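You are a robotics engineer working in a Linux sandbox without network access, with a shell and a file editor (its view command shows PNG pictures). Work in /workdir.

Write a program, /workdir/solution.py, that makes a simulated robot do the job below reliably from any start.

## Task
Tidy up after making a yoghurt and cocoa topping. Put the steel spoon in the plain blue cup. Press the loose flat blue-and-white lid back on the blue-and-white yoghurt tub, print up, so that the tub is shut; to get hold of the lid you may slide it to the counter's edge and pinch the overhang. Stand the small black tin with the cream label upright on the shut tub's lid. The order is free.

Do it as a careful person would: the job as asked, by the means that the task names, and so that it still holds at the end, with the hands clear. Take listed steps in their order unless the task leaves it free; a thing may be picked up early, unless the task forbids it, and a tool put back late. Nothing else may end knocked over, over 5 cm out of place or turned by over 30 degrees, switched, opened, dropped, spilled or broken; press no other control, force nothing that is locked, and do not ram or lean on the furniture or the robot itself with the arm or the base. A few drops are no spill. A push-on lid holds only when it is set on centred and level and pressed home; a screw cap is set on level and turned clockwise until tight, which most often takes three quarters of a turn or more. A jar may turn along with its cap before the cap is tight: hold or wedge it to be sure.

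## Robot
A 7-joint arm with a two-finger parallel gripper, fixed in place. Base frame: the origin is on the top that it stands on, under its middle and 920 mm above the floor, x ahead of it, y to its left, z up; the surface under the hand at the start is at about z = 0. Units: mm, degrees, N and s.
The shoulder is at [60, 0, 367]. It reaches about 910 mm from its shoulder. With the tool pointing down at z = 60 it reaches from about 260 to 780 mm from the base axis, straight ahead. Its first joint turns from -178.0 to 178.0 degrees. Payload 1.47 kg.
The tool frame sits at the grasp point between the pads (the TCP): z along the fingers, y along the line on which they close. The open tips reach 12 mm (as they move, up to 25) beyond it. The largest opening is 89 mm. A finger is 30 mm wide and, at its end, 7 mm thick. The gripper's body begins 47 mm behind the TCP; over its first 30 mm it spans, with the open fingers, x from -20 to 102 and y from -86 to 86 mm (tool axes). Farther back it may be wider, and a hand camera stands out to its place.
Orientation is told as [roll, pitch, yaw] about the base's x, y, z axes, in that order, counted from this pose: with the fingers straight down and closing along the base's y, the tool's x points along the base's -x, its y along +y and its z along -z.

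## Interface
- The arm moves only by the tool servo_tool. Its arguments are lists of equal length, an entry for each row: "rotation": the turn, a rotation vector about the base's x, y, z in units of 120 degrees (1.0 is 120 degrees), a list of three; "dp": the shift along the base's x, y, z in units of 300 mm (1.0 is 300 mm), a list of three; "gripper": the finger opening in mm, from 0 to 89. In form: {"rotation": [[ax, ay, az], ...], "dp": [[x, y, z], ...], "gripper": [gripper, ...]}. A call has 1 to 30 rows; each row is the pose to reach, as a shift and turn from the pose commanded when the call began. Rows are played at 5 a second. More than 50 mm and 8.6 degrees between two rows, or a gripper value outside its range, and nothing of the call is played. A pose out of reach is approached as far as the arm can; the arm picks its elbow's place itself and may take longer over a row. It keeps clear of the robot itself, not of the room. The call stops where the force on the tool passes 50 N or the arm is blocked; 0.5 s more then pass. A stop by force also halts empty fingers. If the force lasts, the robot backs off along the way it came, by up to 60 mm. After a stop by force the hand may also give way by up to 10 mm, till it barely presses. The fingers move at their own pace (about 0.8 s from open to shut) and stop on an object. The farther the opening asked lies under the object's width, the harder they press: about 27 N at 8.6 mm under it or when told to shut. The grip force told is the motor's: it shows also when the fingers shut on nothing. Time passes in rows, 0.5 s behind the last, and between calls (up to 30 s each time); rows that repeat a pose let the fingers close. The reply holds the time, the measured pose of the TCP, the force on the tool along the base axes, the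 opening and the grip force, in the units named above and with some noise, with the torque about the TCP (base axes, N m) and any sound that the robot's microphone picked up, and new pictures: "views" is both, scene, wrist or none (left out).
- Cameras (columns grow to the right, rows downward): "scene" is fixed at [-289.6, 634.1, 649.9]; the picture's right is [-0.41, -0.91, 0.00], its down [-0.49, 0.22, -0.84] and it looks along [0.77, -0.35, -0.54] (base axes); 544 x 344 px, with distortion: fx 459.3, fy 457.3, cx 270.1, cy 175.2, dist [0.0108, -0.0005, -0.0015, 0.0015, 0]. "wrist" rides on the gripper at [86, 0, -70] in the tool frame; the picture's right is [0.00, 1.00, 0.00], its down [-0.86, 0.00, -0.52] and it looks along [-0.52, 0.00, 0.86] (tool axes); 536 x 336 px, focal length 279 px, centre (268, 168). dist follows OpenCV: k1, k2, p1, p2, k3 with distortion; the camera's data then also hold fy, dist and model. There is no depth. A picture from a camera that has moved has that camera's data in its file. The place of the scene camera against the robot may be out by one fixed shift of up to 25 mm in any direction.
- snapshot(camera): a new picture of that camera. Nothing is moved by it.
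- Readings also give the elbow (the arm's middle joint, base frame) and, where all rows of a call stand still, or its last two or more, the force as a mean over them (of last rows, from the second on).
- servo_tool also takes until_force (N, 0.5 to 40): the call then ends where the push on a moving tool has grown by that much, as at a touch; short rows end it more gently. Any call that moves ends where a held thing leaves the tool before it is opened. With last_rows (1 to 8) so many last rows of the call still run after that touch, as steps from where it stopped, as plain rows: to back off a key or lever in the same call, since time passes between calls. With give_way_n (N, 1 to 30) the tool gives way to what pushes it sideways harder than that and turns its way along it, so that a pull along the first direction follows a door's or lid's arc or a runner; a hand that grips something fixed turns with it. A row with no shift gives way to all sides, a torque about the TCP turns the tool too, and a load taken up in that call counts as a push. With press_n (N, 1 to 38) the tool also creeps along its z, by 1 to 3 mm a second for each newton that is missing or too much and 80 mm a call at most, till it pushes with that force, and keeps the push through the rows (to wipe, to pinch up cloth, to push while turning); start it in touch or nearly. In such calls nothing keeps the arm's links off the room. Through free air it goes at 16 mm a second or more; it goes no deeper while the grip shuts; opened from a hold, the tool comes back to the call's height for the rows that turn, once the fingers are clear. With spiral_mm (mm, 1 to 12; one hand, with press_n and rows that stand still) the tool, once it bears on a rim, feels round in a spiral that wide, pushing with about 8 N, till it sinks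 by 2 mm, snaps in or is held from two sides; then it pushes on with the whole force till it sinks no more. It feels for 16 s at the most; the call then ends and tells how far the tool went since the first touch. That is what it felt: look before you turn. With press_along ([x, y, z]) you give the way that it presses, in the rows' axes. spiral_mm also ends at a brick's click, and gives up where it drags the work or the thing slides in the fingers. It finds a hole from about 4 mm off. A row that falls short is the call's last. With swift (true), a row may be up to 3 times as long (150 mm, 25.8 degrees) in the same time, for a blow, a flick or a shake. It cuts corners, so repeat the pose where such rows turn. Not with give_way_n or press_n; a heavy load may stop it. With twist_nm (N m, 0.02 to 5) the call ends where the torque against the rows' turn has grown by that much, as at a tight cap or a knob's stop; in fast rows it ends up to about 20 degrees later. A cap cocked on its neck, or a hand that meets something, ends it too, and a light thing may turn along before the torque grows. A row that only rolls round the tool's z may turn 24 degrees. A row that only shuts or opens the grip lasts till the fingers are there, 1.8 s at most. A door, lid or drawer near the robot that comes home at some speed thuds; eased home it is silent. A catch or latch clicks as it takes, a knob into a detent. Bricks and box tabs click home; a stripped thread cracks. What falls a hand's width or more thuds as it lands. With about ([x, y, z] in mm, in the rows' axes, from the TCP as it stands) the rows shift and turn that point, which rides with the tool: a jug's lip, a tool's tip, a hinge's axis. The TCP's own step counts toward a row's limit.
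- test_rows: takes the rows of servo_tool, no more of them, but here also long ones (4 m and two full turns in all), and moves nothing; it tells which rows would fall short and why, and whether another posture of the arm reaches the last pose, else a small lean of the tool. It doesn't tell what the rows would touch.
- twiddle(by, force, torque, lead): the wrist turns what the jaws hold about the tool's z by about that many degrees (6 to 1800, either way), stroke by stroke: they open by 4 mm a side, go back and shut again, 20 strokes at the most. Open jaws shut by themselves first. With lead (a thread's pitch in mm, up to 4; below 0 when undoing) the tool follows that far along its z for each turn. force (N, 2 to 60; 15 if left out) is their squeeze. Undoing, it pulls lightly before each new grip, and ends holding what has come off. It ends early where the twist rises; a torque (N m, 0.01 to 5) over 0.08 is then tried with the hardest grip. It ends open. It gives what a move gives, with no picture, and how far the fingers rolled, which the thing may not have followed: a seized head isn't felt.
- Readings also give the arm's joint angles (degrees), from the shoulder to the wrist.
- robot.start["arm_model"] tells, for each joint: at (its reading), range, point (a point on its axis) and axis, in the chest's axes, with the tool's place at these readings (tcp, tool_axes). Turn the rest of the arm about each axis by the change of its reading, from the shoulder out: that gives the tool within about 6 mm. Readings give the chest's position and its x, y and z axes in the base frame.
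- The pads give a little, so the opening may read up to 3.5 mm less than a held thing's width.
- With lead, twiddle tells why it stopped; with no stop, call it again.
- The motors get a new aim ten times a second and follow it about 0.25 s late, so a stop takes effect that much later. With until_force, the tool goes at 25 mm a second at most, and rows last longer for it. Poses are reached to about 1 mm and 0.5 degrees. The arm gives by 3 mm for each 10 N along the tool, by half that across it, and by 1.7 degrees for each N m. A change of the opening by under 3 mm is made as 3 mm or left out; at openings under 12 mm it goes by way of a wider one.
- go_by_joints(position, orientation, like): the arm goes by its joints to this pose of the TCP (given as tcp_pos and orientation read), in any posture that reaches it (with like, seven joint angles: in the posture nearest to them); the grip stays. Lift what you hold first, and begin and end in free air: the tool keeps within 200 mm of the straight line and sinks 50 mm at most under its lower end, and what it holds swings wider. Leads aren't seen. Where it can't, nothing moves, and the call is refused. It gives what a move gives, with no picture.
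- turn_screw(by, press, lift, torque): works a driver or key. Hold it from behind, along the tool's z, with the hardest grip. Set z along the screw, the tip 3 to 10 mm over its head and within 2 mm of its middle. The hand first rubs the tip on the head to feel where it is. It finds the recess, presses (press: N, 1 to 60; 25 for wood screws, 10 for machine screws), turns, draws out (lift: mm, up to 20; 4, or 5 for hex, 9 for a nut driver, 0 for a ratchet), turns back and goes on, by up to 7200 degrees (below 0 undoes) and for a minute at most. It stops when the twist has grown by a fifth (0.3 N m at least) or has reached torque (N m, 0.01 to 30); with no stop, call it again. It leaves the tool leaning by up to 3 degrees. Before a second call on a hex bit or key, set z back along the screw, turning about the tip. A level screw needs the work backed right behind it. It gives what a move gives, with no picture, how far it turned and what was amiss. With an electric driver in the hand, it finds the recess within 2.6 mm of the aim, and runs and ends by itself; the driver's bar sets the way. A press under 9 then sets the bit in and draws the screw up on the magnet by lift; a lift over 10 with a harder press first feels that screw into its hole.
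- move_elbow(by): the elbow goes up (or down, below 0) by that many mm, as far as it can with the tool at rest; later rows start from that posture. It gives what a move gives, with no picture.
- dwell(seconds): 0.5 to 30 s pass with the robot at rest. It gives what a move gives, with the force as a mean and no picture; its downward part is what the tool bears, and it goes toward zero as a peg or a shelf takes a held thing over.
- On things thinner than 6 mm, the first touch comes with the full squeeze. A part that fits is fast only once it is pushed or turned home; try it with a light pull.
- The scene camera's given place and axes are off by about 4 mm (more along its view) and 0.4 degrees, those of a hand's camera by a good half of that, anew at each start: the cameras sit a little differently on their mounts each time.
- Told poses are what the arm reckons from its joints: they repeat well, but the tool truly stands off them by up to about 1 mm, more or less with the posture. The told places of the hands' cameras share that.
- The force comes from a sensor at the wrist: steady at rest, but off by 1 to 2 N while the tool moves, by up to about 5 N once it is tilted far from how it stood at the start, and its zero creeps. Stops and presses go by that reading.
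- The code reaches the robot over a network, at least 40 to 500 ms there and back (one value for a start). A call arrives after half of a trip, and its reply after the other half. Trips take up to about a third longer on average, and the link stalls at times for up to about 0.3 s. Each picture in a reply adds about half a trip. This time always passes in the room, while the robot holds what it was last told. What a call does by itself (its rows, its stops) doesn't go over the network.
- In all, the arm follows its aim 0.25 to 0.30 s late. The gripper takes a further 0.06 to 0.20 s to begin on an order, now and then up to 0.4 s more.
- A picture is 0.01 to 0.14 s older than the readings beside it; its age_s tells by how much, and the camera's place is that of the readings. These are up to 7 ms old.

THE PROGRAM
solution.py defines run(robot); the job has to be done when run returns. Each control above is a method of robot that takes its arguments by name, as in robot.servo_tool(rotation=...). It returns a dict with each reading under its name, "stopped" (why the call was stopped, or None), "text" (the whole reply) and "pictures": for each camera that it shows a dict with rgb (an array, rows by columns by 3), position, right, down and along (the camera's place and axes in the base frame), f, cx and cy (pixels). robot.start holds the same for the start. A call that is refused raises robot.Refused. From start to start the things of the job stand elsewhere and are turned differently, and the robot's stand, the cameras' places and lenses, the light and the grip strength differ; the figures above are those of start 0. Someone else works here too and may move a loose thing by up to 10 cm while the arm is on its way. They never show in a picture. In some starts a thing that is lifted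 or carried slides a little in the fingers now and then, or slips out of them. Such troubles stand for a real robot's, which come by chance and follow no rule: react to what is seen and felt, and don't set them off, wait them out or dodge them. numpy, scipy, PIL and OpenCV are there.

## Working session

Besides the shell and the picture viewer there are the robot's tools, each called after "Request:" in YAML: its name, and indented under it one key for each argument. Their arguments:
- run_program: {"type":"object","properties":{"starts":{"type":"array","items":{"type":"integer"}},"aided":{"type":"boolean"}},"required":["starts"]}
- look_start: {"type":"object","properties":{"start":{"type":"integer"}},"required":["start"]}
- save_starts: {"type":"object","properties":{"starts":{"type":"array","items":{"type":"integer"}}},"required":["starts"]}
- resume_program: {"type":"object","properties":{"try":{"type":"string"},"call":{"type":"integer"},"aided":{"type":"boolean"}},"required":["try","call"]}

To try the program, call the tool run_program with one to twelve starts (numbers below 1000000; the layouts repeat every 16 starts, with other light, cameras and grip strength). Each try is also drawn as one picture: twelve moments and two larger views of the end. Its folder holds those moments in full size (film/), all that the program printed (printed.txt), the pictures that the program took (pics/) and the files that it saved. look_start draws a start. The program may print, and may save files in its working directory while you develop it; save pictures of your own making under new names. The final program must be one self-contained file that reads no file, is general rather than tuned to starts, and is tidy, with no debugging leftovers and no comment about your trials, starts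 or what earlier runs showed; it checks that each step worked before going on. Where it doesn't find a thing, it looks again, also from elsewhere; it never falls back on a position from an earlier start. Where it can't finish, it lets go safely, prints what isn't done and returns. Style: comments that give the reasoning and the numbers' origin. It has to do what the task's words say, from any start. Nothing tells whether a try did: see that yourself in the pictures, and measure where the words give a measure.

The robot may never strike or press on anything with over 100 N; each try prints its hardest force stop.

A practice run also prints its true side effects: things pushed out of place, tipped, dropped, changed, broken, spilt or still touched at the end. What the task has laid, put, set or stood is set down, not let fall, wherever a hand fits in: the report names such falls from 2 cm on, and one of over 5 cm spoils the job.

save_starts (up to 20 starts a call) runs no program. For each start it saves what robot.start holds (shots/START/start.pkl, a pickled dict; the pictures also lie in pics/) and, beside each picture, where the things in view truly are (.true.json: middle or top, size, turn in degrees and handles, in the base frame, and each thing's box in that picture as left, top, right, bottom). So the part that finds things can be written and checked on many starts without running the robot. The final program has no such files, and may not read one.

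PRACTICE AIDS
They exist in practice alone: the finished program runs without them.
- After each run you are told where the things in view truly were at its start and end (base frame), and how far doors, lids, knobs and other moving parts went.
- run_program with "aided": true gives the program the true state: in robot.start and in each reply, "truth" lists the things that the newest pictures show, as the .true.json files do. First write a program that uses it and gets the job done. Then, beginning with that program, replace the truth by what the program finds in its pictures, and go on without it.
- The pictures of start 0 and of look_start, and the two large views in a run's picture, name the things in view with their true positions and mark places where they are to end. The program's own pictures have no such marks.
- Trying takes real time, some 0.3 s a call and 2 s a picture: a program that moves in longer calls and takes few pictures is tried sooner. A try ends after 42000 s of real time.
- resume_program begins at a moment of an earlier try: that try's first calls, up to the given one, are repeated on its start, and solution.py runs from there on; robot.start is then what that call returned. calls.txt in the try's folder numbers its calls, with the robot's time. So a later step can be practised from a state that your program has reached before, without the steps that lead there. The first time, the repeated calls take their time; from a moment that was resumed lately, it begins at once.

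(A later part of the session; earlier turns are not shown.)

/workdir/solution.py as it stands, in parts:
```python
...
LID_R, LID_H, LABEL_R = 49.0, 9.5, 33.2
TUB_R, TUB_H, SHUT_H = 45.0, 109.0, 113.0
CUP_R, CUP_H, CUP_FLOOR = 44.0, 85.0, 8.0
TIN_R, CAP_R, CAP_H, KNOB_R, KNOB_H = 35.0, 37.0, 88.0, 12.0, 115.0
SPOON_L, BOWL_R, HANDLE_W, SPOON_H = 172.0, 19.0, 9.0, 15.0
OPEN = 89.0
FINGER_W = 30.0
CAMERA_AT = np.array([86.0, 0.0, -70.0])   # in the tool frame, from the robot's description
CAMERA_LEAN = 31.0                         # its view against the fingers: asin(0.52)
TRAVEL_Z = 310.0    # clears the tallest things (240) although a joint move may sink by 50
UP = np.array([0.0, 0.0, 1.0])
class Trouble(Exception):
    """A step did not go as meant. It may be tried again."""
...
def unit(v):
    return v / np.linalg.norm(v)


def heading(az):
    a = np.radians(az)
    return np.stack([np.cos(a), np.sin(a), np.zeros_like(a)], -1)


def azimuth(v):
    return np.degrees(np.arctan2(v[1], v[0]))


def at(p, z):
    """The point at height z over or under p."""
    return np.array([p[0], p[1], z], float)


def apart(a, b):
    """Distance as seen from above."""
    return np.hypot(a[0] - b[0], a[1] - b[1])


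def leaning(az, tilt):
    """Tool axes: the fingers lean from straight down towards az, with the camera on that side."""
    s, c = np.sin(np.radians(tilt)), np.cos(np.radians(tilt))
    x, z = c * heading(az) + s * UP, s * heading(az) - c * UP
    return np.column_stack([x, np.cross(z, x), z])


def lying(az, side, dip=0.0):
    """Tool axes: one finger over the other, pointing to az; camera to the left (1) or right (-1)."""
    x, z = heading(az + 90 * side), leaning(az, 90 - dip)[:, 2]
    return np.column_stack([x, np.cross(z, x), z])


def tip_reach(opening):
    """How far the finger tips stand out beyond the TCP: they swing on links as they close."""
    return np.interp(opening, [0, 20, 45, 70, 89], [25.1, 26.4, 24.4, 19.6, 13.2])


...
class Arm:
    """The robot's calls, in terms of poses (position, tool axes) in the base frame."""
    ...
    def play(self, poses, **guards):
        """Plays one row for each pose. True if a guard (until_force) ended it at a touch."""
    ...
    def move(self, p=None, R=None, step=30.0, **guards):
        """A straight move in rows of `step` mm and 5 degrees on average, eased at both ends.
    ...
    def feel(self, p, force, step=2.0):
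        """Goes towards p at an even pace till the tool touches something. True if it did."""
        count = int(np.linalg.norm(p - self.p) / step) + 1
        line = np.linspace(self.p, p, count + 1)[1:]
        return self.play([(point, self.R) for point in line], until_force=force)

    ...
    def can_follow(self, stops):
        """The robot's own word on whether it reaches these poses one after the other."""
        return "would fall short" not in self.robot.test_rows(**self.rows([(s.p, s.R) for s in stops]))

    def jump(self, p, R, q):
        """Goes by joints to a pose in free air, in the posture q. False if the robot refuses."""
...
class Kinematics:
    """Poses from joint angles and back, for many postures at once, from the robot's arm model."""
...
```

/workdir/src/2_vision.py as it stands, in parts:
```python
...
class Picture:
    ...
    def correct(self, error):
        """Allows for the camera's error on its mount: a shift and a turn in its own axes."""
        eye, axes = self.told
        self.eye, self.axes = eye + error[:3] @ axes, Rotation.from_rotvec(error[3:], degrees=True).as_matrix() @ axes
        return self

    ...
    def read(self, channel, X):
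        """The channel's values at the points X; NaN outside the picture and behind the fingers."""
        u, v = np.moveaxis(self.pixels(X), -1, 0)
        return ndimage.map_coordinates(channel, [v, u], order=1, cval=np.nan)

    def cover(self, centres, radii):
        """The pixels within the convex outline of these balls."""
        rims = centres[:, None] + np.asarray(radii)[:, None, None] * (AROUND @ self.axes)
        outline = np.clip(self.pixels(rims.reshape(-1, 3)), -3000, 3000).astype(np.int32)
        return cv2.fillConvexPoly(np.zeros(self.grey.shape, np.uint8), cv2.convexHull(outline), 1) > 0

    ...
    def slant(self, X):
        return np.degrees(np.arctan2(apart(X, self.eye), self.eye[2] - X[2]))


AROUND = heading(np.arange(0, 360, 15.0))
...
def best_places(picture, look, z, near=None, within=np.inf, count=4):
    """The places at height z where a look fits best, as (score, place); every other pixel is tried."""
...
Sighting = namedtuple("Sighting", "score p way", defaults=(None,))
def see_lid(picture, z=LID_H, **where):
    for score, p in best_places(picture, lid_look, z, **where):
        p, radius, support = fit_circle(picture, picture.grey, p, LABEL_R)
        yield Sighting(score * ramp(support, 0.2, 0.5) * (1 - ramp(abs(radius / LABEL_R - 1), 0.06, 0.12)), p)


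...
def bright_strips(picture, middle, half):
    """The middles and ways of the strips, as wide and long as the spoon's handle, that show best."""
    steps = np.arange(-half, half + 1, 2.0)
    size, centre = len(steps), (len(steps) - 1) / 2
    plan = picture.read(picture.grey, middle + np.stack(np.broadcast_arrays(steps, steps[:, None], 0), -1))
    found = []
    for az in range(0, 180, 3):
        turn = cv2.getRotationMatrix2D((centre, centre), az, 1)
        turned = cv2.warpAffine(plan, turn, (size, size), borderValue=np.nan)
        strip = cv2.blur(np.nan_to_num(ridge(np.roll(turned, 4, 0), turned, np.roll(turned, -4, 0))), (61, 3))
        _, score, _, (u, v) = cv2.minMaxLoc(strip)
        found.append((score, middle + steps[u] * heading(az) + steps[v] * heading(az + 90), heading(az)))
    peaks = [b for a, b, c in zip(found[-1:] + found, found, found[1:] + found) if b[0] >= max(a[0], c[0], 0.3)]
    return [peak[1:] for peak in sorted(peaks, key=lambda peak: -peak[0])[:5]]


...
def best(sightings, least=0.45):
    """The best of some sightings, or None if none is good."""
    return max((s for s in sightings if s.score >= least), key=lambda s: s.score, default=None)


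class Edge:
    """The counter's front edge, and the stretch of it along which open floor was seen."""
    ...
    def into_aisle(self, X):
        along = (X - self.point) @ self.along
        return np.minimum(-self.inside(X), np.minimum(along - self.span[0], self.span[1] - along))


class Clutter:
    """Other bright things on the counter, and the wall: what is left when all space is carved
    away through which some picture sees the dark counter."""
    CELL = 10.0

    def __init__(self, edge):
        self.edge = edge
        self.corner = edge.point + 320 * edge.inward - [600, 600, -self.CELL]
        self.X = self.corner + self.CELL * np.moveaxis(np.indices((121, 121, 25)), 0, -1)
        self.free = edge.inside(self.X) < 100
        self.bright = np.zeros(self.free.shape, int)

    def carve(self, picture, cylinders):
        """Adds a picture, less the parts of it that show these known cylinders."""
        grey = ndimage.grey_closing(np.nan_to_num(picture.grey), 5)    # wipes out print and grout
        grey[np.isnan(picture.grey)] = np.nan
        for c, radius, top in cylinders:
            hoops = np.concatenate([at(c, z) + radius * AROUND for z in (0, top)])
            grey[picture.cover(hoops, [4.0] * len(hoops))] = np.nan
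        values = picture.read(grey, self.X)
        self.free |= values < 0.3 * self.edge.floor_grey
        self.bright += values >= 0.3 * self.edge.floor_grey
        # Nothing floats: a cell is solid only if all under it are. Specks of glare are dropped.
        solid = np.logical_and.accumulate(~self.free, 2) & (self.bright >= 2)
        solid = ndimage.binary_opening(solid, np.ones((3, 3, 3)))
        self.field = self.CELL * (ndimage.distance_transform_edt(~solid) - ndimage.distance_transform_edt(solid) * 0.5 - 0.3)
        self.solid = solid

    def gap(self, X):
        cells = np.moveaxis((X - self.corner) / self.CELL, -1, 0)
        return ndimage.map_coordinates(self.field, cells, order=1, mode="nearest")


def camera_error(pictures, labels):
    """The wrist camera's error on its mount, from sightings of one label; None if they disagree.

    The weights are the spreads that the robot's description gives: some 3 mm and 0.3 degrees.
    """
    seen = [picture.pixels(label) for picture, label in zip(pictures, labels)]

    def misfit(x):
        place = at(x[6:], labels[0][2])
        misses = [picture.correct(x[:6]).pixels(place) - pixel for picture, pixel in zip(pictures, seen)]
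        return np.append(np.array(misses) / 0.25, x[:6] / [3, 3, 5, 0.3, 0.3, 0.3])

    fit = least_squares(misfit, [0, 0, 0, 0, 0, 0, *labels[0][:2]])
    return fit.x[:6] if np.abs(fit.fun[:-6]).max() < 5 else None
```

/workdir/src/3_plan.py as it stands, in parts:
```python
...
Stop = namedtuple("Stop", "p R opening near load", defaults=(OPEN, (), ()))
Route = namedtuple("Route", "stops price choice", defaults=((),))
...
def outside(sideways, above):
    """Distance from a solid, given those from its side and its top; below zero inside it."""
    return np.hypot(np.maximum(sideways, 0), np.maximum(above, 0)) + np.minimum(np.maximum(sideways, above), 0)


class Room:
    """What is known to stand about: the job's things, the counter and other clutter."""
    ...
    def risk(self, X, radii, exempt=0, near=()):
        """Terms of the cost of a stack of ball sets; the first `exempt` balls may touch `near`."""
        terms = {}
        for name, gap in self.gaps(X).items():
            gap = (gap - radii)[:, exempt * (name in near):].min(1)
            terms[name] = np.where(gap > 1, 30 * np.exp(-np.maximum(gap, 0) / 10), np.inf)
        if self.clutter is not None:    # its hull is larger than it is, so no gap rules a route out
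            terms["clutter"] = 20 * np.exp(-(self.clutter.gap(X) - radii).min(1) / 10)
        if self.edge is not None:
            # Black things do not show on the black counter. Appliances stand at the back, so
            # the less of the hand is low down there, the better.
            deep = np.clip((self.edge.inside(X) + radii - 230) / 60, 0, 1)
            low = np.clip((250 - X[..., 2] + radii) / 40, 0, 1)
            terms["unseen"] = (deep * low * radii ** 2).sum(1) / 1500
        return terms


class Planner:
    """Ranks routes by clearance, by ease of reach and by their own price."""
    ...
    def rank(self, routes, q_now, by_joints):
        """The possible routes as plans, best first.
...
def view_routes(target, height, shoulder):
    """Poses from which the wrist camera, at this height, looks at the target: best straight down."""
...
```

View /tmp/a.png

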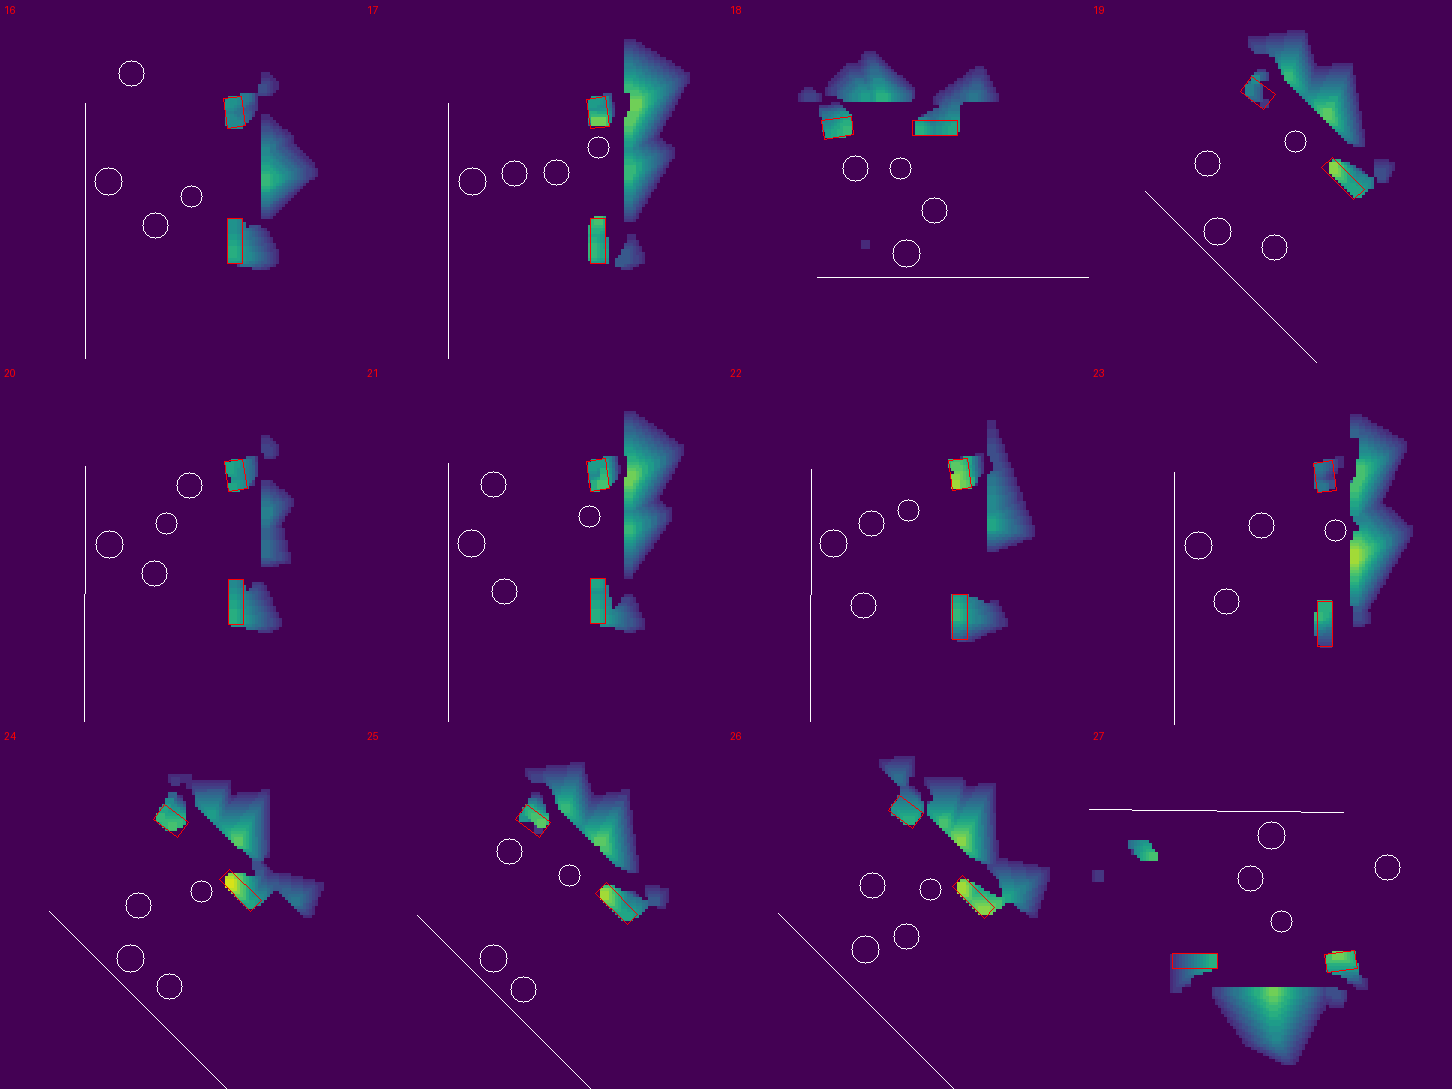

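```bash
cd /workdir
python - <<'EOF'
s=open('src/2_vision.py').read()
a=s.index('class Clutter'); b=s.index('def camera_error')
s=s[:a]+'''class Clutter:
    """Where the wall and other bright things stand: wherever no picture sees the dark counter."""
    CELL, HEIGHT = 8.0, 220.0

    def __init__(self, edge):
        self.corner = edge.point + 320 * edge.inward - [600, 600, -12]
        self.X = self.corner + self.CELL * np.moveaxis(np.indices((151, 151, 3)), 0, -1)
        self.dark = 0.3 * edge.floor_grey
        self.free = edge.inside(self.X) < 100
        self.bright = np.zeros(self.free.shape, int)
        self.field = np.full(self.free.shape[:2], 500.0)

    def carve(self, picture, cylinders):
        """Adds a picture, less the parts of it that show these known cylinders."""
        grey = ndimage.grey_closing(np.nan_to_num(picture.grey), 5)    # wipes out print and grout
        grey[np.isnan(picture.grey)] = np.nan
        for c, radius, top in cylinders:
            hoops = np.concatenate([at(c, z) + radius * AROUND for z in (0, top)])
            grey[picture.cover(hoops, [4.0] * len(hoops))] = np.nan
        values = picture.read(grey, self.X)
        self.free |= values < self.dark
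        self.bright += values >= self.dark
        # Glare moves from picture to picture; the specks that it leaves are dropped.
        solid = ndimage.binary_opening((~self.free & (self.bright >= 2)).all(2), np.ones((4, 4)))
        if solid.any():
            self.field = self.CELL * (ndimage.distance_transform_edt(~solid) - ndimage.distance_transform_edt(solid) / 2 - 0.5)

    def gap(self, X):
        cells = np.moveaxis((X - self.corner)[..., :2] / self.CELL, -1, 0)
        return outside(ndimage.map_coordinates(self.field, cells, order=1, mode="nearest"), X[..., 2] - self.HEIGHT)


'''+s[b:]
open('src/2_vision.py','w').write(s)
s=open('src/3_plan.py').read()
s=s.replace('''        if self.clutter is not None:    # its hull is larger than it is, so no gap rules a route out
            terms["clutter"] = 20 * np.exp(-(self.clutter.gap(X) - radii).min(1) / 10)''','''        if self.clutter is not None:    # it is taken for larger than it is, so it rules no route out
            gap = (self.clutter.gap(X) - radii).min(1)
            terms["clutter"] = 20 * np.exp(-np.maximum(gap, 0) / 10) + 3 * np.maximum(-gap, 0)''')
open('src/3_plan.py','w').write(s)
EOF
cat > src/4_routes.py <<'EOF'
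# -------------------------------------------------------------------------------------- routes

OVERHANG_AT = 21.0    # the lid's middle this far inside the edge: it lies safe and juts out by 28
PINCH_DEPTH = 11.0    # a finger is only 7 mm thick for its first 13 mm, and that must clear the rim
LID_DIP = 8.0         # far side down, so that it reaches the rim before the lower finger does
TIN_GRIP = np.array([8.0, 57.0])    # TCP short of the tin's axis, and its height: pads under the cap
SPOON_GRIP = 103.0    # from the bowl's middle: the fingers stay over the cup's rim
SPOON_OPENING = 30.0


def shapes(name, sighting):
    """A thing as upright cylinders."""
    p = sighting.p
    if name == "spoon":
        handle = [(p + along * sighting.way, 7.0, SPOON_H) for along in np.arange(25, SPOON_L - BOWL_R, 10.5)]
        return [(p, BOWL_R, SPOON_H)] + handle
    if name == "tin":
        return [(p, CAP_R, p[2] - KNOB_H + CAP_H), (p, KNOB_R, p[2])]
    return [(p, {"lid": LID_R, "tub": TUB_R, "cup": CUP_R}[name], p[2])]


def lid_balls(centre):
    """The pinched lid, which lies square to the tool's y."""
    return [(centre[0] + 41 * c, 0, centre[2] + 41 * s, 9) for c, s, _ in AROUND[::2]]


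def push_stops(lid, az, length):
    """Two finger tips behind the lid push it like a V, which keeps it from running off sideways."""
    way, R, opening = heading(az), leaning(az, 0), 70.0
    # The lid's edge bears on the pads' front corners, 35 mm to each side.
    behind = FINGER_W / 2 + np.sqrt(LID_R ** 2 - (opening / 2) ** 2)
    low, goal = tip_reach(opening) + 3, lid + length * way
    load = [(behind + 41 * c, 41 * s, low - 5, 9) for c, s, _ in AROUND[::2]]
    places = [(lid - 20 * way, TRAVEL_Z), (lid - 20 * way, 135), (lid - (behind + 10) * way, low + 25),
              (lid - (behind + 10) * way, low), (goal - behind * way, low), (goal - (behind + 6) * way, low),
              (goal - (behind + 6) * way, low + 25), (goal - 20 * way, 135), (goal - 20 * way, TRAVEL_Z)]
    return [Stop(at(p, z), R, opening, ("lid", "counter"), load * (i == 4)) for i, (p, z) in enumerate(places)]


def pinch_stops(lid, az, side, inwards):
    """Down in the aisle, on to the overhang, and soon back over the counter in case the lid slips."""
    way, R = heading(az), lying(az, side)
    held = np.array([0, 0, LID_R - PINCH_DEPTH + tip_reach(LID_H)])
    grip = lid - held[2] * way
    before = [Stop(at(grip - back * way, z), R, 40.0, ("lid",))
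              for back, z in ((40, TRAVEL_Z), (40, 125), (40, LID_H / 2), (0, LID_H / 2))]
    return before + [Stop(at(grip + ahead * way, z), R, LID_H, ("lid", "counter"), lid_balls(held))
                     for ahead, z in ((0, 22), (inwards, 70), (inwards, 215))]


def cover_stops(tub, az, side, held):
    """The lid comes down dipping and a little too far, and is drawn back till its far skirt is
    about to bear on the rim. The lower finger is then drawn out from under the near side."""
    way, level, dipping = heading(az), lying(az, side), lying(az, side, LID_DIP)
    # At this height the far skirt is 2.5 mm under the rim and the lower finger 2 mm over it.
    low = TUB_H - 2.5 + LID_H / 2 + LID_R * np.sin(np.radians(LID_DIP))
    carried = [Stop(at(tub + ahead * way, z) - R @ held, R, LID_H, ("lid", "tub"), lid_balls(held))
               for ahead, z, R in ((-100, 215, level), (0, 185, level), (3.5, low + 20, dipping),
                                   (3.5, low, dipping), (1.0, low, dipping))]
    free = carried[-1].p + 2.3 * UP     # half of the fingers' opening: the lower one stays where it is
    return carried + [Stop(p, dipping, 14.0, ("lid", "tub"))
                      for p in (free, free - 28 * way, free - 45 * way + 40 * UP, at(free - 60 * way, TRAVEL_Z))]


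def press_stops(lid, az, tilt):
    """The lowest edge of the shut finger tips comes down on the lid's middle."""
    R = leaning(az, tilt)
    touch = lid - R @ [-FINGER_W / 2, 0, tip_reach(0)]
    back = heading(az) * tilt
    return [Stop(p, R, 0.0, ("lid", "tub")) for p in (at(touch - 2 * back, TRAVEL_Z), touch + 70 * UP - back, touch + 8 * UP, touch - 8 * UP)]


def tin_balls(tilt):
    """The held tin, in the frame of a tool that leans by this much."""
    return [(*(leaning(0, tilt).T @ [TIN_GRIP[0], 0, z - TIN_GRIP[1]]), CAP_R) for z in (28, 60)]


def tin_stops(tin, az, tilt, carry_z):
    """Takes the tin by its body, from the side and above: the knob would only lift its loose cap."""
    R, opening = leaning(az, tilt), 84.0
    grip = at(tin - TIN_GRIP[0] * heading(az), TIN_GRIP[1])
    before = grip - 80 * R[:, 2]
    approach = [Stop(p, R, opening) for p in (at(before - 40 * heading(az), TRAVEL_Z), before + 20 * UP, grip - 50 * R[:, 2])]
    lifted = [Stop(p, R, 2 * TIN_R, ("tin", "counter"), tin_balls(tilt)) for p in (grip + 30 * UP, at(grip - 20 * heading(az), carry_z))]
    return approach + [Stop(grip, R, opening, ("tin",))] + lifted


def stack_stops(lid, az, tilt, carry_z):
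    """Stops short of the tub, where the camera sees past the held tin, then sets the tin down."""
    R, way = leaning(az, tilt), heading(az)
    down = at(lid - TIN_GRIP[0] * way, lid[2] + TIN_GRIP[1])
    carried = [Stop(p, R, 2 * TIN_R, ("tin", "lid", "tub"), tin_balls(tilt))
               for p in (at(down - 150 * way, carry_z), down + 40 * UP, down + 10 * UP, down)]
    away = down - 85 * R[:, 2]
    return carried + [Stop(p, R, OPEN, ("tin",)) for p in (away, at(away - 20 * way, TRAVEL_Z + 30))]


def spoon_stops(spoon, askew, carry_z):
    """Takes the handle from above, with the camera towards its end: tilting then lowers the bowl."""
    R = leaning(azimuth(spoon.way) + askew, 0)
    grip = at(spoon.p + SPOON_GRIP * spoon.way, tip_reach(SPOON_OPENING) + 1)
    approach = [Stop(p, R, SPOON_OPENING, ("spoon", "counter"))
                for p in (at(grip - 10 * spoon.way, TRAVEL_Z), at(grip - 10 * spoon.way, 170), grip + 25 * UP, grip)]
    return approach + [Stop(at(grip, carry_z), R, 4.0, ("spoon", "counter"), SPOON_BALLS)]


BOWL_HELD = np.array([-SPOON_GRIP, 0.0, 18.0])      # in the tool frame; it lay on the counter so
SPOON_BALLS = [(*BOWL_HELD, BOWL_R)] + [(x, 0, 22, 7) for x in (-70, -45, -20, 25, 45)]


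def dip_stops(cup, az, tilt, carry_z):
    """Lowers the bowl to the cup's floor with the handle almost at the rim, where it will lean."""
    R, way = leaning(az, tilt), heading(az)
    down = at(cup - 5 * way, CUP_FLOOR + BOWL_R) - R @ BOWL_HELD
    carried = [Stop(p, R, 4.0, ("spoon", "cup"), SPOON_BALLS)
               for p in (at(down - 90 * way, carry_z), down + 100 * UP + 5 * way, down + 25 * UP, down)]
    away = down - 45 * R[:, 2]
    return carried + [Stop(p, R, SPOON_OPENING, ("spoon",)) for p in (away, at(away - 30 * way, TRAVEL_Z))]


def routes_for(stops, thing, choices, price=lambda *choice: 0.0):
    return [Route(stops(thing, *choice), price(*choice), choice) for choice in choices]


EOF
cat > src/5_job.py <<'EOF'
# ----------------------------------------------------------------------------------------- job

SEE = {"lid": see_lid, "tub": see_tub, "cup": see_cup, "tin": see_tin, "spoon": see_spoon}
SURE = 0.62     # the things score 0.7 to 1 in a clear view, their look-alikes under 0.6


class Job:
    def __init__(self, robot):
        self.robot, self.arm, self.room = robot, Arm(robot), Room()
        self.kinematics = Kinematics(robot.start)
        self.planner = Planner(self.kinematics, self.room)
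        self.known = {}       # name -> its newest sighting
        self.done = set()     # the things that are where they belong
        self.trail = []       # the stops that lead back to free air
        self.taken_at = None  # the stop of the trail at which the held thing was taken

    # ---- getting about

    def enter(self, plans, what):
        """Goes to the start of the best plan that the robot can follow, and returns its route."""
        for plan in plans[:10]:
            entry = plan.route.stops[0]
            if self.arm.jump(entry.p, entry.R, plan.first):
                if abs(self.arm.opening - entry.opening) > 1:
                    self.arm.grip(entry.opening)
                if len(plan.route.stops) == 1 or self.arm.can_follow(plan.route.stops[1:]):
                    self.trail = [entry]
                    return plan.route
        raise Trouble(f"there is no clear way to {what}")

    def plan(self, routes):
        return self.planner.rank(routes, self.arm.q, by_joints=True)

    def plan_on(self, stop, q, routes):
        """Plans for going on from a stop, at which the arm has the joint angles q."""
        return self.planner.rank([r._replace(stops=[stop] + r.stops) for r in routes], q, by_joints=False)

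    def plan_fetch(self, picks, places):
        """Ranks the best ways to take a thing by how well it can then be put down."""
        plans = []
        for pick in self.plan(picks)[:30]:
            sequel = self.plan_on(pick.route.stops[-1], pick.last, places(*pick.route.choice))
            if sequel:
                plans.append(pick._replace(cost=pick.cost + sequel[0].cost))
            if len(plans) == 6:
                break
        return sorted(plans, key=lambda plan: plan.cost)

    def visit(self, *stops, step=30.0):
        for stop in stops:
            self.arm.move(stop.p, stop.R, step)
            self.trail.append(stop)

    def creep(self, stop, step=3.0):
        """The last stretch to a thing, on which the hand should meet nothing."""
        if self.arm.feel(stop.p, 6.0, step):
            raise Trouble("the hand met something on its way")
        self.trail.append(stop)

    def take(self, name, least, most):
        self.taken_at = self.trail[-1]
        self.arm.grip(0.0)
        if not least <= self.arm.width <= most:
            raise Trouble(f"the fingers did not close on the {name}")

    def let_go(self, way_out, step=30.0):
        """Opens the fingers and leaves by these stops."""
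        self.taken_at, self.trail = None, way_out[::-1]
        self.arm.grip(way_out[0].opening)
        self.leave(step)

    def leave(self, step=30.0):
        """Goes back along the trail. What is still held is put back where it was taken."""
        while self.trail:
            stop = self.trail.pop()
            if stop is self.taken_at:
                self.arm.feel(stop.p, 4.0)
                self.arm.grip(stop.opening)
                self.taken_at = None
            else:
                self.arm.move(stop.p, stop.R, step)
                step = 30.0

    def recover(self):
        """Gets the hand empty and into free air after any trouble."""
        if self.taken_at is not None and self.arm.width < 1.5:     # it has slipped out
            self.taken_at = None
            self.trail = [self.arm_stop()._replace(p=at(self.arm.p, max(self.arm.p[2], TRAVEL_Z)))] \
                if self.arm.p[2] > 160 else self.trail
        for _ in range(len(self.trail) + 1):
            try:
                return self.leave()
            except Trouble:
                continue

    def arm_stop(self):
        return Stop(self.arm.p, self.arm.R, self.arm.width)

    # ---- looking

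    def remember(self, name, sighting):
        self.known[name] = sighting
        self.room.things[name] = shapes(name, sighting)
        return sighting

    def view(self, target, height=TRAVEL_Z + 110):
        """A picture from over the target, or from as near to that as the arm reaches."""
        self.enter(self.plan(view_routes(target, height, self.kinematics.shoulder)), "a place to look from")
        self.trail = []
        return self.arm.picture()

    def on_counter(self, sightings):
        return (s for s in sightings if self.room.edge is None or -25 < self.room.edge.inside(s.p) < 650)

    def take_stock(self, pictures, names):
        """Notes where these things show best; views from straight above count most."""
        for name in names:
            seen = [s._replace(score=s.score - picture.slant(s.p) / 400)
                    for picture in pictures for s in self.on_counter(SEE[name](picture)) if s.score >= SURE]
            if seen:
                self.remember(name, best(seen, 0))
        if self.room.clutter is not None:
            for picture in pictures:
                self.room.clutter.carve(picture, [part for parts in self.room.things.values() for part in parts])

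    def loose(self):
        return [name for name in SEE if name not in self.done and not (name == "tub" and "lid" in self.done)]

    def survey(self, offset=0.0):
        """Pictures of the counter from its edge to its back, 600 mm to each side of the lid's place."""
        edge, pictures = self.room.edge, []
        for along, inside in ((260, 130), (260, 400), (0, 400), (-260, 400), (-260, 130), (0, 170)):
            try:
                pictures.append(self.view(edge.point + (along + offset) * edge.along + (inside - abs(offset) / 2) * edge.inward, 500))
            except Trouble:
                continue    # that place is under the robot or far out of its reach
        return pictures

    def first_sight_of_lid(self):
        """The lid from above. The fixed camera gives hints; failing that, the arm looks round."""
        pictures = [self.arm.picture(), self.arm.picture("scene")]
        hints = sorted((peak for picture in pictures for peak in best_places(picture, lid_look, LID_H)), key=lambda peak: -peak[0])
        ahead = azimuth(self.arm.p - self.kinematics.shoulder)
        around = [at(self.kinematics.shoulder + 480 * heading(ahead + turn), LID_H) for turn in (0, 35, -35, 70, -70)]
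        for place, height in [(hint, TRAVEL_Z + 110) for _, hint in hints[:3]] + [(place, 600) for place in around]:
            try:
                picture = self.view(place, height)
                lid = best(see_lid(picture), SURE)
                if lid and picture.slant(lid.p) > 10:
                    picture = self.view(lid.p)
                    lid = best(see_lid(picture), SURE)
            except Trouble:
                continue
            if lid:
                return self.remember("lid", lid), picture
        raise Trouble("the lid is nowhere to be seen")

    def calibrate(self):
        """Sights the lid's label from two sides and two heights, to learn how the camera sits."""
        lid, pictures, labels = self.known["lid"].p, [], []
        away = azimuth(lid - self.kinematics.shoulder)

        def stops(_, yaw, low):
            R = leaning(away + yaw, CAMERA_LEAN)
            return [Stop(at(lid + aside * R[:, 1], z) - R @ CAMERA_AT, R)
                    for aside, z in ((-130, TRAVEL_Z + 110), (0, low), (130, TRAVEL_Z + 110))]

        for side in (1, -1):
            choices = [(side * yaw, low) for yaw in (90, 70, 50, 30) for low in (230, 270, 330)]
            route = self.enter(self.plan(routes_for(stops, None, choices, lambda yaw, low: (low - abs(yaw)) / 10)), "the lid")
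            for stop in route.stops:
                self.trail = [route.stops[0]]
                self.arm.move(stop.p, stop.R)
                picture = self.arm.picture()
                label = best(see_lid(picture, near=lid, within=130), 0.8)
                if label:
                    pictures.append(picture)
                    labels.append(self.remember("lid", label).p)
            self.trail = []
        error = camera_error(pictures, labels) if len(labels) >= 4 else None
        if error is None:
            raise Trouble("the sightings of the lid disagree")
        self.arm.camera_error = error
        return pictures

    def get_bearings(self):
        lid, picture = self.first_sight_of_lid()
        self.room.edge = Edge([picture], lid.p)
        pictures = self.survey()
        self.room.edge = Edge(pictures + [picture], lid.p)
        self.take_stock(pictures + [picture], ["tub", "cup", "tin", "spoon"])
        pictures += self.calibrate()
        self.room.edge = Edge([picture.correct(self.arm.camera_error) for picture in pictures], lid.p)
        self.room.clutter = Clutter(self.room.edge)
        self.take_stock(pictures, [])

    def find(self, name, **how):
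        """Where a thing is now, from straight above. Looks round, and further, if it has gone."""
        offsets = [0, 120, -120]
        for _ in range(8):
            if name in self.known:
                aim = self.known[name].p
                picture = self.view(aim, max(TRAVEL_Z + 110, aim[2] + 250))
                seen = best(self.on_counter(SEE[name](picture, **how)), SURE)
                self.take_stock([picture], [other for other in self.loose() if other != name])
                if seen and apart(self.remember(name, seen).p, aim) < 40:
                    return seen
                if seen:
                    continue
                del self.known[name], self.room.things[name]
            if not offsets:
                break
            self.take_stock(self.survey(offsets.pop(0)), self.loose())
        raise Trouble(f"the {name} is nowhere to be seen")

    def glance(self, name, **how):
        """A look from close by at a thing that should be where it was."""
        before = self.known[name]
        seen = best(SEE[name](self.arm.picture(), near=before.p, within=130, **how))
        if seen is None:
            raise Trouble(f"the {name} is not where it was")
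        self.remember(name, seen)
        return seen, apart(seen.p, before.p) > 12 or (seen.way is not None and seen.way @ before.way < 0.98)

    def close_in(self, name, route, stops, **how):
        """Goes down to a route's second stop and lays out the rest anew from what is seen there."""
        self.visit(route.stops[1])
        seen, moved = self.glance(name, **how)
        if moved:
            raise Trouble(f"the {name} has been moved")
        return stops(seen if name == "spoon" else seen.p, *route.choice)[2:]

    def carry_to(self, name, stops, places, **how):
        """Carries what is held to a look at the thing named. Gives the choice of route to go on with."""
        for _ in range(4):
            here = self.trail[-1]._replace(p=self.arm.p, R=self.arm.R)
            routes = [plan.route for plan in self.plan_on(here, self.arm.q, places())[:10]]
            route = next((route for route in routes if self.arm.can_follow(route.stops[1:])), None)
            if route is None:
                raise Trouble(f"there is no clear way to the {name}")
            self.visit(route.stops[1], step=20.0)
            if not self.glance(name, **how)[1]:
                return route.choice
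        raise Trouble(f"the {name} does not stay in its place")

    def azimuths(self, target, spread):
        """Ways to come at a target: round the one from the robot and the one from the counter's edge."""
        middle = azimuth(unit(at(target - self.kinematics.shoulder, 0)) + self.room.edge.inward)
        return middle + np.arange(-spread, spread + 1, 10.0)

    # ---- the lid

    def push_lid(self, lid):
        edge = self.room.edge
        out = azimuth(-edge.inward)

        def price(az, length):
            goal = lid.p + length * heading(az)
            room_to_pinch = edge.into_aisle(goal - 400 * edge.inward)
            return abs(az - out) / 5 + max(200 - room_to_pinch, 0) / 8 + 25 * (edge.inside(goal) > OVERHANG_AT + 1)

        choices = [(out + turn, (edge.inside(lid.p) - OVERHANG_AT) / np.cos(np.radians(turn))) for turn in range(-60, 61, 10)]
        choices += [(out + turn, 70.0) for turn in (-110, -90, 90, 110)]    # aside first, if it is hemmed in
        route = self.enter(self.plan(routes_for(push_stops, lid.p, choices, price)), "push the lid")
        over, behind, pushed, *way_out = self.close_in("lid", route, push_stops)
        self.visit(over)
        self.creep(behind)
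        self.trail = way_out[::-1]
        if self.arm.feel(pushed.p, 8.0, step=5.0):
            self.trail = [route.stops[0], over._replace(p=self.arm.p + 60 * UP)]
            raise Trouble("the lid does not slide")
        self.remember("lid", lid._replace(p=at(pushed.p + pushed.R @ np.mean(route.stops[4].load, 0)[:3], LID_H)))
        self.leave()

    def cover_tub(self, lid):
        inward = azimuth(self.room.edge.inward)
        held = np.array([0, 0, LID_R - PINCH_DEPTH + tip_reach(LID_H)])

        def places(az, side, inwards):
            tub = self.known["tub"].p
            return routes_for(cover_stops, tub, [(way, side, held) for way in self.azimuths(tub, 90)])

        choices = [(inward + turn, side, inwards) for turn in range(-30, 31, 10) for side in (1, -1) for inwards in (50, 0)]
        picks = routes_for(pinch_stops, lid.p, choices, lambda az, side, inwards: abs(az - inward) / 10 + 4 * (not inwards))
        route = self.enter(self.plan_fetch(picks, places), "pinch the lid")
        before, grip, *lifted = self.close_in("lid", route, pinch_stops)
        self.visit(before)
        self.creep(grip)
        self.take("lid", 6.0, 12.0)
        self.visit(*lifted, step=15.0)
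        del self.room.things["lid"]
        az, side, _ = self.carry_to("tub", cover_stops, lambda: places(*route.choice))
        self.visit(cover_stops(self.known["tub"].p, az, side, held)[1], step=20.0)
        tub, moved = self.glance("tub")
        if moved:
            raise Trouble("the tub has been moved")
        over, low, hooked, free, *way_out = cover_stops(tub.p, az, side, held)[2:]
        self.visit(over, step=15.0)
        self.arm.move(low.p, low.R, step=4.0)
        self.arm.move(hooked.p, hooked.R, step=1.0)
        self.arm.opening = free.opening
        self.arm.move(free.p, free.R, step=1.0)
        self.let_go(way_out, step=4.0)
        self.remember("lid", Sighting(1.0, at(tub.p, SHUT_H)))

    def press_lid(self, lid):
        choices = [(az, tilt) for az in self.azimuths(lid.p, 90)[::2] for tilt in (10, 20, 30, 40)]
        route = self.enter(self.plan(routes_for(press_stops, lid.p, choices, lambda az, tilt: tilt / 15)), "press the lid")
        _, high, over, under = route.stops
        self.visit(high, over)
        if not self.arm.feel(under.p, 3.0):
            raise Trouble("the lid is not on the tub")
        for force in (15, 25, 32, 38):
            self.arm.play([(self.arm.p, self.arm.R)] * 8, press_n=force, press_along=[0, 0, -1], give_way_n=1)
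            if "snap" in self.arm.reply.get("heard", ""):
                self.done.add("lid")
                break
        self.arm.move(self.arm.p + 35 * UP)
        self.trail.pop()
        self.leave()

    def shut_tub(self):
        for _ in range(8):
            if "lid" in self.done:
                return
            if self.known.get("lid") and self.known["lid"].p[2] > TUB_H:
                self.press_lid(self.find("lid", z=SHUT_H))
                continue
            lid = self.find("lid")
            if self.room.edge.inside(lid.p) > OVERHANG_AT + 9:
                self.push_lid(lid)
            else:
                self.find("tub")
                self.cover_tub(lid)

    # ---- the tin

    def stand_tin(self):
        if "lid" not in self.done:
            raise Trouble("the tub is not shut")
        tin = self.find("tin")

        def places(az, tilt, carry_z):
            lid = self.known["lid"].p
            return routes_for(stack_stops, lid, [(way, tilt, carry_z) for way in self.azimuths(lid, 90)])

        choices = [(az, tilt, z) for az in self.azimuths(tin.p, 70) for tilt in (36, 42, 48, 54, 60, 66) for z in (235, 280)]
        picks = routes_for(tin_stops, tin.p, choices, lambda az, tilt, z: abs(tilt - 48) / 6 + z / 50)
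        route = self.enter(self.plan_fetch(picks, places), "the tin")
        before, grip, *lifted = self.close_in("tin", route, tin_stops)
        self.visit(before)
        self.creep(grip, step=5.0)
        self.take("tin", 64.0, 72.5)
        self.visit(*lifted, step=15.0)
        del self.room.things["tin"]
        choice = self.carry_to("lid", stack_stops, lambda: places(*route.choice), z=SHUT_H)
        high, over, down, *way_out = stack_stops(self.known["lid"].p, *choice)[1:]
        self.visit(high, over, step=15.0)
        if not self.arm.feel(down.p - 8 * UP, 2.5):
            raise Trouble("the tin did not come down on the lid")
        self.remember("tin", Sighting(1.0, self.known["lid"].p + KNOB_H * UP))
        self.let_go(way_out, step=15.0)
        self.done.add("tin")

    # ---- the spoon

    def stow_spoon(self):
        self.find("cup")
        spoon = self.find("spoon")

        def places(askew, carry_z):
            cup = self.known["cup"].p
            choices = [(az, tilt, carry_z) for az in self.azimuths(cup, 120)[::2] for tilt in (55, 63)]
            return routes_for(dip_stops, cup, choices, lambda az, tilt, z: tilt / 8)

        choices = [(askew, z) for askew in (0, -6, 6) for z in (260, 330)]
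        picks = routes_for(spoon_stops, spoon, choices, lambda askew, z: abs(askew) + z / 50)
        route = self.enter(self.plan_fetch(picks, places), "the spoon")
        over, grip, lifted = self.close_in("spoon", route, spoon_stops)
        self.visit(over)
        # The handle is only 3 mm thick, so the tips first feel for the counter.
        self.arm.feel(grip.p - 3 * UP, 2.5)
        self.visit(grip._replace(p=self.arm.p + 1.2 * UP))
        self.take("spoon", 2.0, 12.0)
        self.visit(lifted, step=20.0)
        del self.room.things["spoon"]
        choice = self.carry_to("cup", dip_stops, lambda: places(*route.choice))
        high, over, down, *way_out = dip_stops(self.known["cup"].p, *choice)[1:]
        self.visit(high, step=20.0)
        if self.arm.feel(over.p, 3.0, step=5.0):
            raise Trouble("the spoon did not go into the cup")
        self.arm.feel(down.p - 8 * UP, 1.5)
        self.let_go(way_out, step=15.0)
        self.done.add("spoon")


def run(robot):
    job = Job(robot)
    steps = {"lid": job.shut_tub, "tin": job.stand_tin, "spoon": job.stow_spoon}
    for _ in range(4):
        for name, step in steps.items():
            try:
                if job.room.clutter is None:
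                    job.get_bearings()
                if name not in job.done:
                    step()
            except Trouble as trouble:
                print(f"{name}: {trouble}")
                job.recover()
    print("done:", sorted(job.done))
EOF
cat > dev/trace.py <<'EOF'


# ---- practice overlay
import pickle as _pk, time as _tm, traceback as _tb, warnings as _w
_w.simplefilter('ignore')
_NM={'lid':'lid','tub':'dairy tub','cup':'bean cup','tin':'cocoa tin','spoon':'cupping spoon'}
class _Spy:
    def __init__(s,r): s.r=r; s.start=r.start; s.Refused=r.Refused; s.log=[]; s.f=open('trace.txt','w'); s.T={}; s.last=r.start; s.n=0; s.job=None
    def say(s,*a): print(*a,file=s.f); s.f.flush()
    def __getattr__(s,k):
        def call(**kw):
            import sys
            fr=sys._getframe(1); chain=[]
            while fr and fr.f_code.co_name not in('run','_run0'): chain.append(fr.f_code.co_name); fr=fr.f_back
            tag='<'.join(c for c in chain if c not in('play','picture','<genexpr>','<lambda>'))
            s.n+=1
            try: r=getattr(s.r,k)(**kw)
            except s.Refused as e: s.say(s.n,tag,k,'REFUSED',str(e)[:150]); raise
            ch=''
            for t in r.get('truth',[]):
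                o=s.T.get(t['name']); s.T[t['name']]=t
                if o and 'tilt' in t and (np.abs(np.subtract(o['centre'],t['centre'])).max()>0 or o['tilt']!=t['tilt']): ch+=f" [{t['name']} {np.array(t['centre']).astype(int)} tilt {t['tilt']} yaw {t['yaw']}]"
            if k=='snapshot': s.log.append((f'{s.n} {tag}',kw['camera'],r,s.last,None if s.job is None else s.job.arm.camera_error)); s.say(s.n,tag,'PIC',len(s.log)-1,ch)
            elif k=='test_rows': s.say(s.n,tag,r['text'][:120])
            else:
                s.last=r; ex={a:b for a,b in r.items() if a not in _KN}
                s.say(s.n,tag,'t',r['t'],r['tcp_pos'],'F',r['ft_force'],'w',r['gripper_width'],'q',np.round(r['joint angles']).astype(int),(r['stopped'] or '')[:60],ex or '',ch)
            return r
        return call
_KN=['stopped','text','t','tcp_pos','orientation','ft_force','wrist_torque','gripper_width','finger_force','joint angles','elbow',"joints allow a turn about the tool's z of",'chest position','chest axes','truth','pictures','stops so far','mean force']
_run0=run; _init0=Job.__init__; _rem0=Job.remember; _ent0=Job.enter; _rec0=Job.recover
def _init(s,r): _init0(s,r); r.job=s
def _rem(s,name,x):
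    t=s.robot.T.get(_NM[name]); e=''
    if t:
        p=np.array(t['centre'])+(heading(t['yaw'])*(86-BOWL_R) if name=='spoon' else 0); e=(x.p-p)[:2].round(1)
    s.robot.say('    seen',name,x.p.round(1),'%.2f'%x.score,'err',e); return _rem0(s,name,x)
def _ent(s,plans,what):
    if 'look' not in what: s.robot.say('    plans',what,[(round(p.cost,1),np.round(p.route.choice,0).tolist()) for p in plans[:4]],np.degrees(plans[0].last).round() if plans else '', 'cam',s.arm.camera_error.round(2))
    return _ent0(s,plans,what)
def _rec(s): s.robot.say('    RECOVER',_tb.format_exc().splitlines()[-1]); return _rec0(s)
Job.__init__=_init; Job.remember=_rem; Job.enter=_ent; Job.recover=_rec
def run(robot):
    spy=_Spy(robot)
    try: _run0(spy)
    finally:
        spy.say('cpu',_tm.process_time()); _pk.dump(spy.log,open('log.pkl','wb'))
EOF
cat > build.sh <<'EOF'
#!/bin/bash
cd /workdir; cat src/[1-9]*.py > solution.py; [ "$1" = dev ] && cat dev/trace.py >> solution.py; python -m py_compile solution.py && wc -l solution.py
EOF
chmod +x build.sh; ./build.sh dev
```

```text
1305 solution.py
```

Request:
run_program:
  starts: [0]
  aided: true

```text
start 0: the program ran to its end; ended at 477 s after 239 calls; force stops 0; side effects: none; picture: runs/029_start0/film.png
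truly, at the start (base frame, mm): cupping spoon middle [341.0, 403.0, 7.0], turned 175.0 degrees; bean cup middle [405.0, 171.0, 43.0], turned 25.0 degrees; dairy tub middle [487.0, 679.0, 55.0], turned -76.0 degrees; cocoa tin middle [606.0, 583.0, 43.0], turned 169.0 degrees; lid middle [330.0, 532.0, 5.0], turned -90.0 degrees; kettle lid middle [616.0, 96.0, 215.0], turned to -0.0 degrees (shut 0.0, open 82.0); kettle middle [625.0, 69.0, 114.0], turned -70.0 degrees; cocoa tin lid middle [606.0, 583.0, 100.0], turned 169.0 degrees; coffee box middle [750.0, 302.0, 85.0], turned -98.0 degrees; kettle base middle [614.0, 99.0, 12.0], turned -70.0 degrees
truly, at the end (base frame, mm): cupping spoon middle [347.0, 356.0, 7.0], turned -146.0 degrees; bean cup middle [405.0, 171.0, 43.0], turned 25.0 degrees; dairy tub middle [487.0, 679.0, 55.0], turned -76.0 degrees; cocoa tin middle [606.0, 583.0, 43.0], turned 169.0 degrees; lid middle [273.0, 532.0, 5.0], turned -83.0 degrees; kettle lid middle [616.0, 96.0, 215.0], turned to -0.0 degrees (shut 0.0, open 82.0); cocoa tin lid middle [606.0, 583.0, 100.0], turned 169.0 degrees
truly, parts that move: kettle lid turns from 0 (shut) to 82 (open) degrees: -0 at the start, -0 to -0 on the way, -0 at the end; kettle switch turns from 0 (shut) to 14 (open) degrees: -0 at the start, -0 to -0 on the way, -0 at the end; bottle fridge door turns from 0 (shut) to 100 (open) degrees: 0 at the start, 0 to 0 on the way, 0 at the end
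lid: the tub is not where it was
tin: the tub is not shut
spoon: the fingers did not close on the spoon
lid: the tub is not where it was
tin: the tub is not shut
spoon: stopped in row 7: the held thing left the tool; the commanded pose is now the measured one
lid: the tub is not where it was
tin: the tub is not shut
spoon: the cup is not where it was
lid: the tub is not where it was
tin: the tub is not shut
spoon: stopped in row 7: the held thing left the tool; the commanded pose is now the measured one
done: []
```

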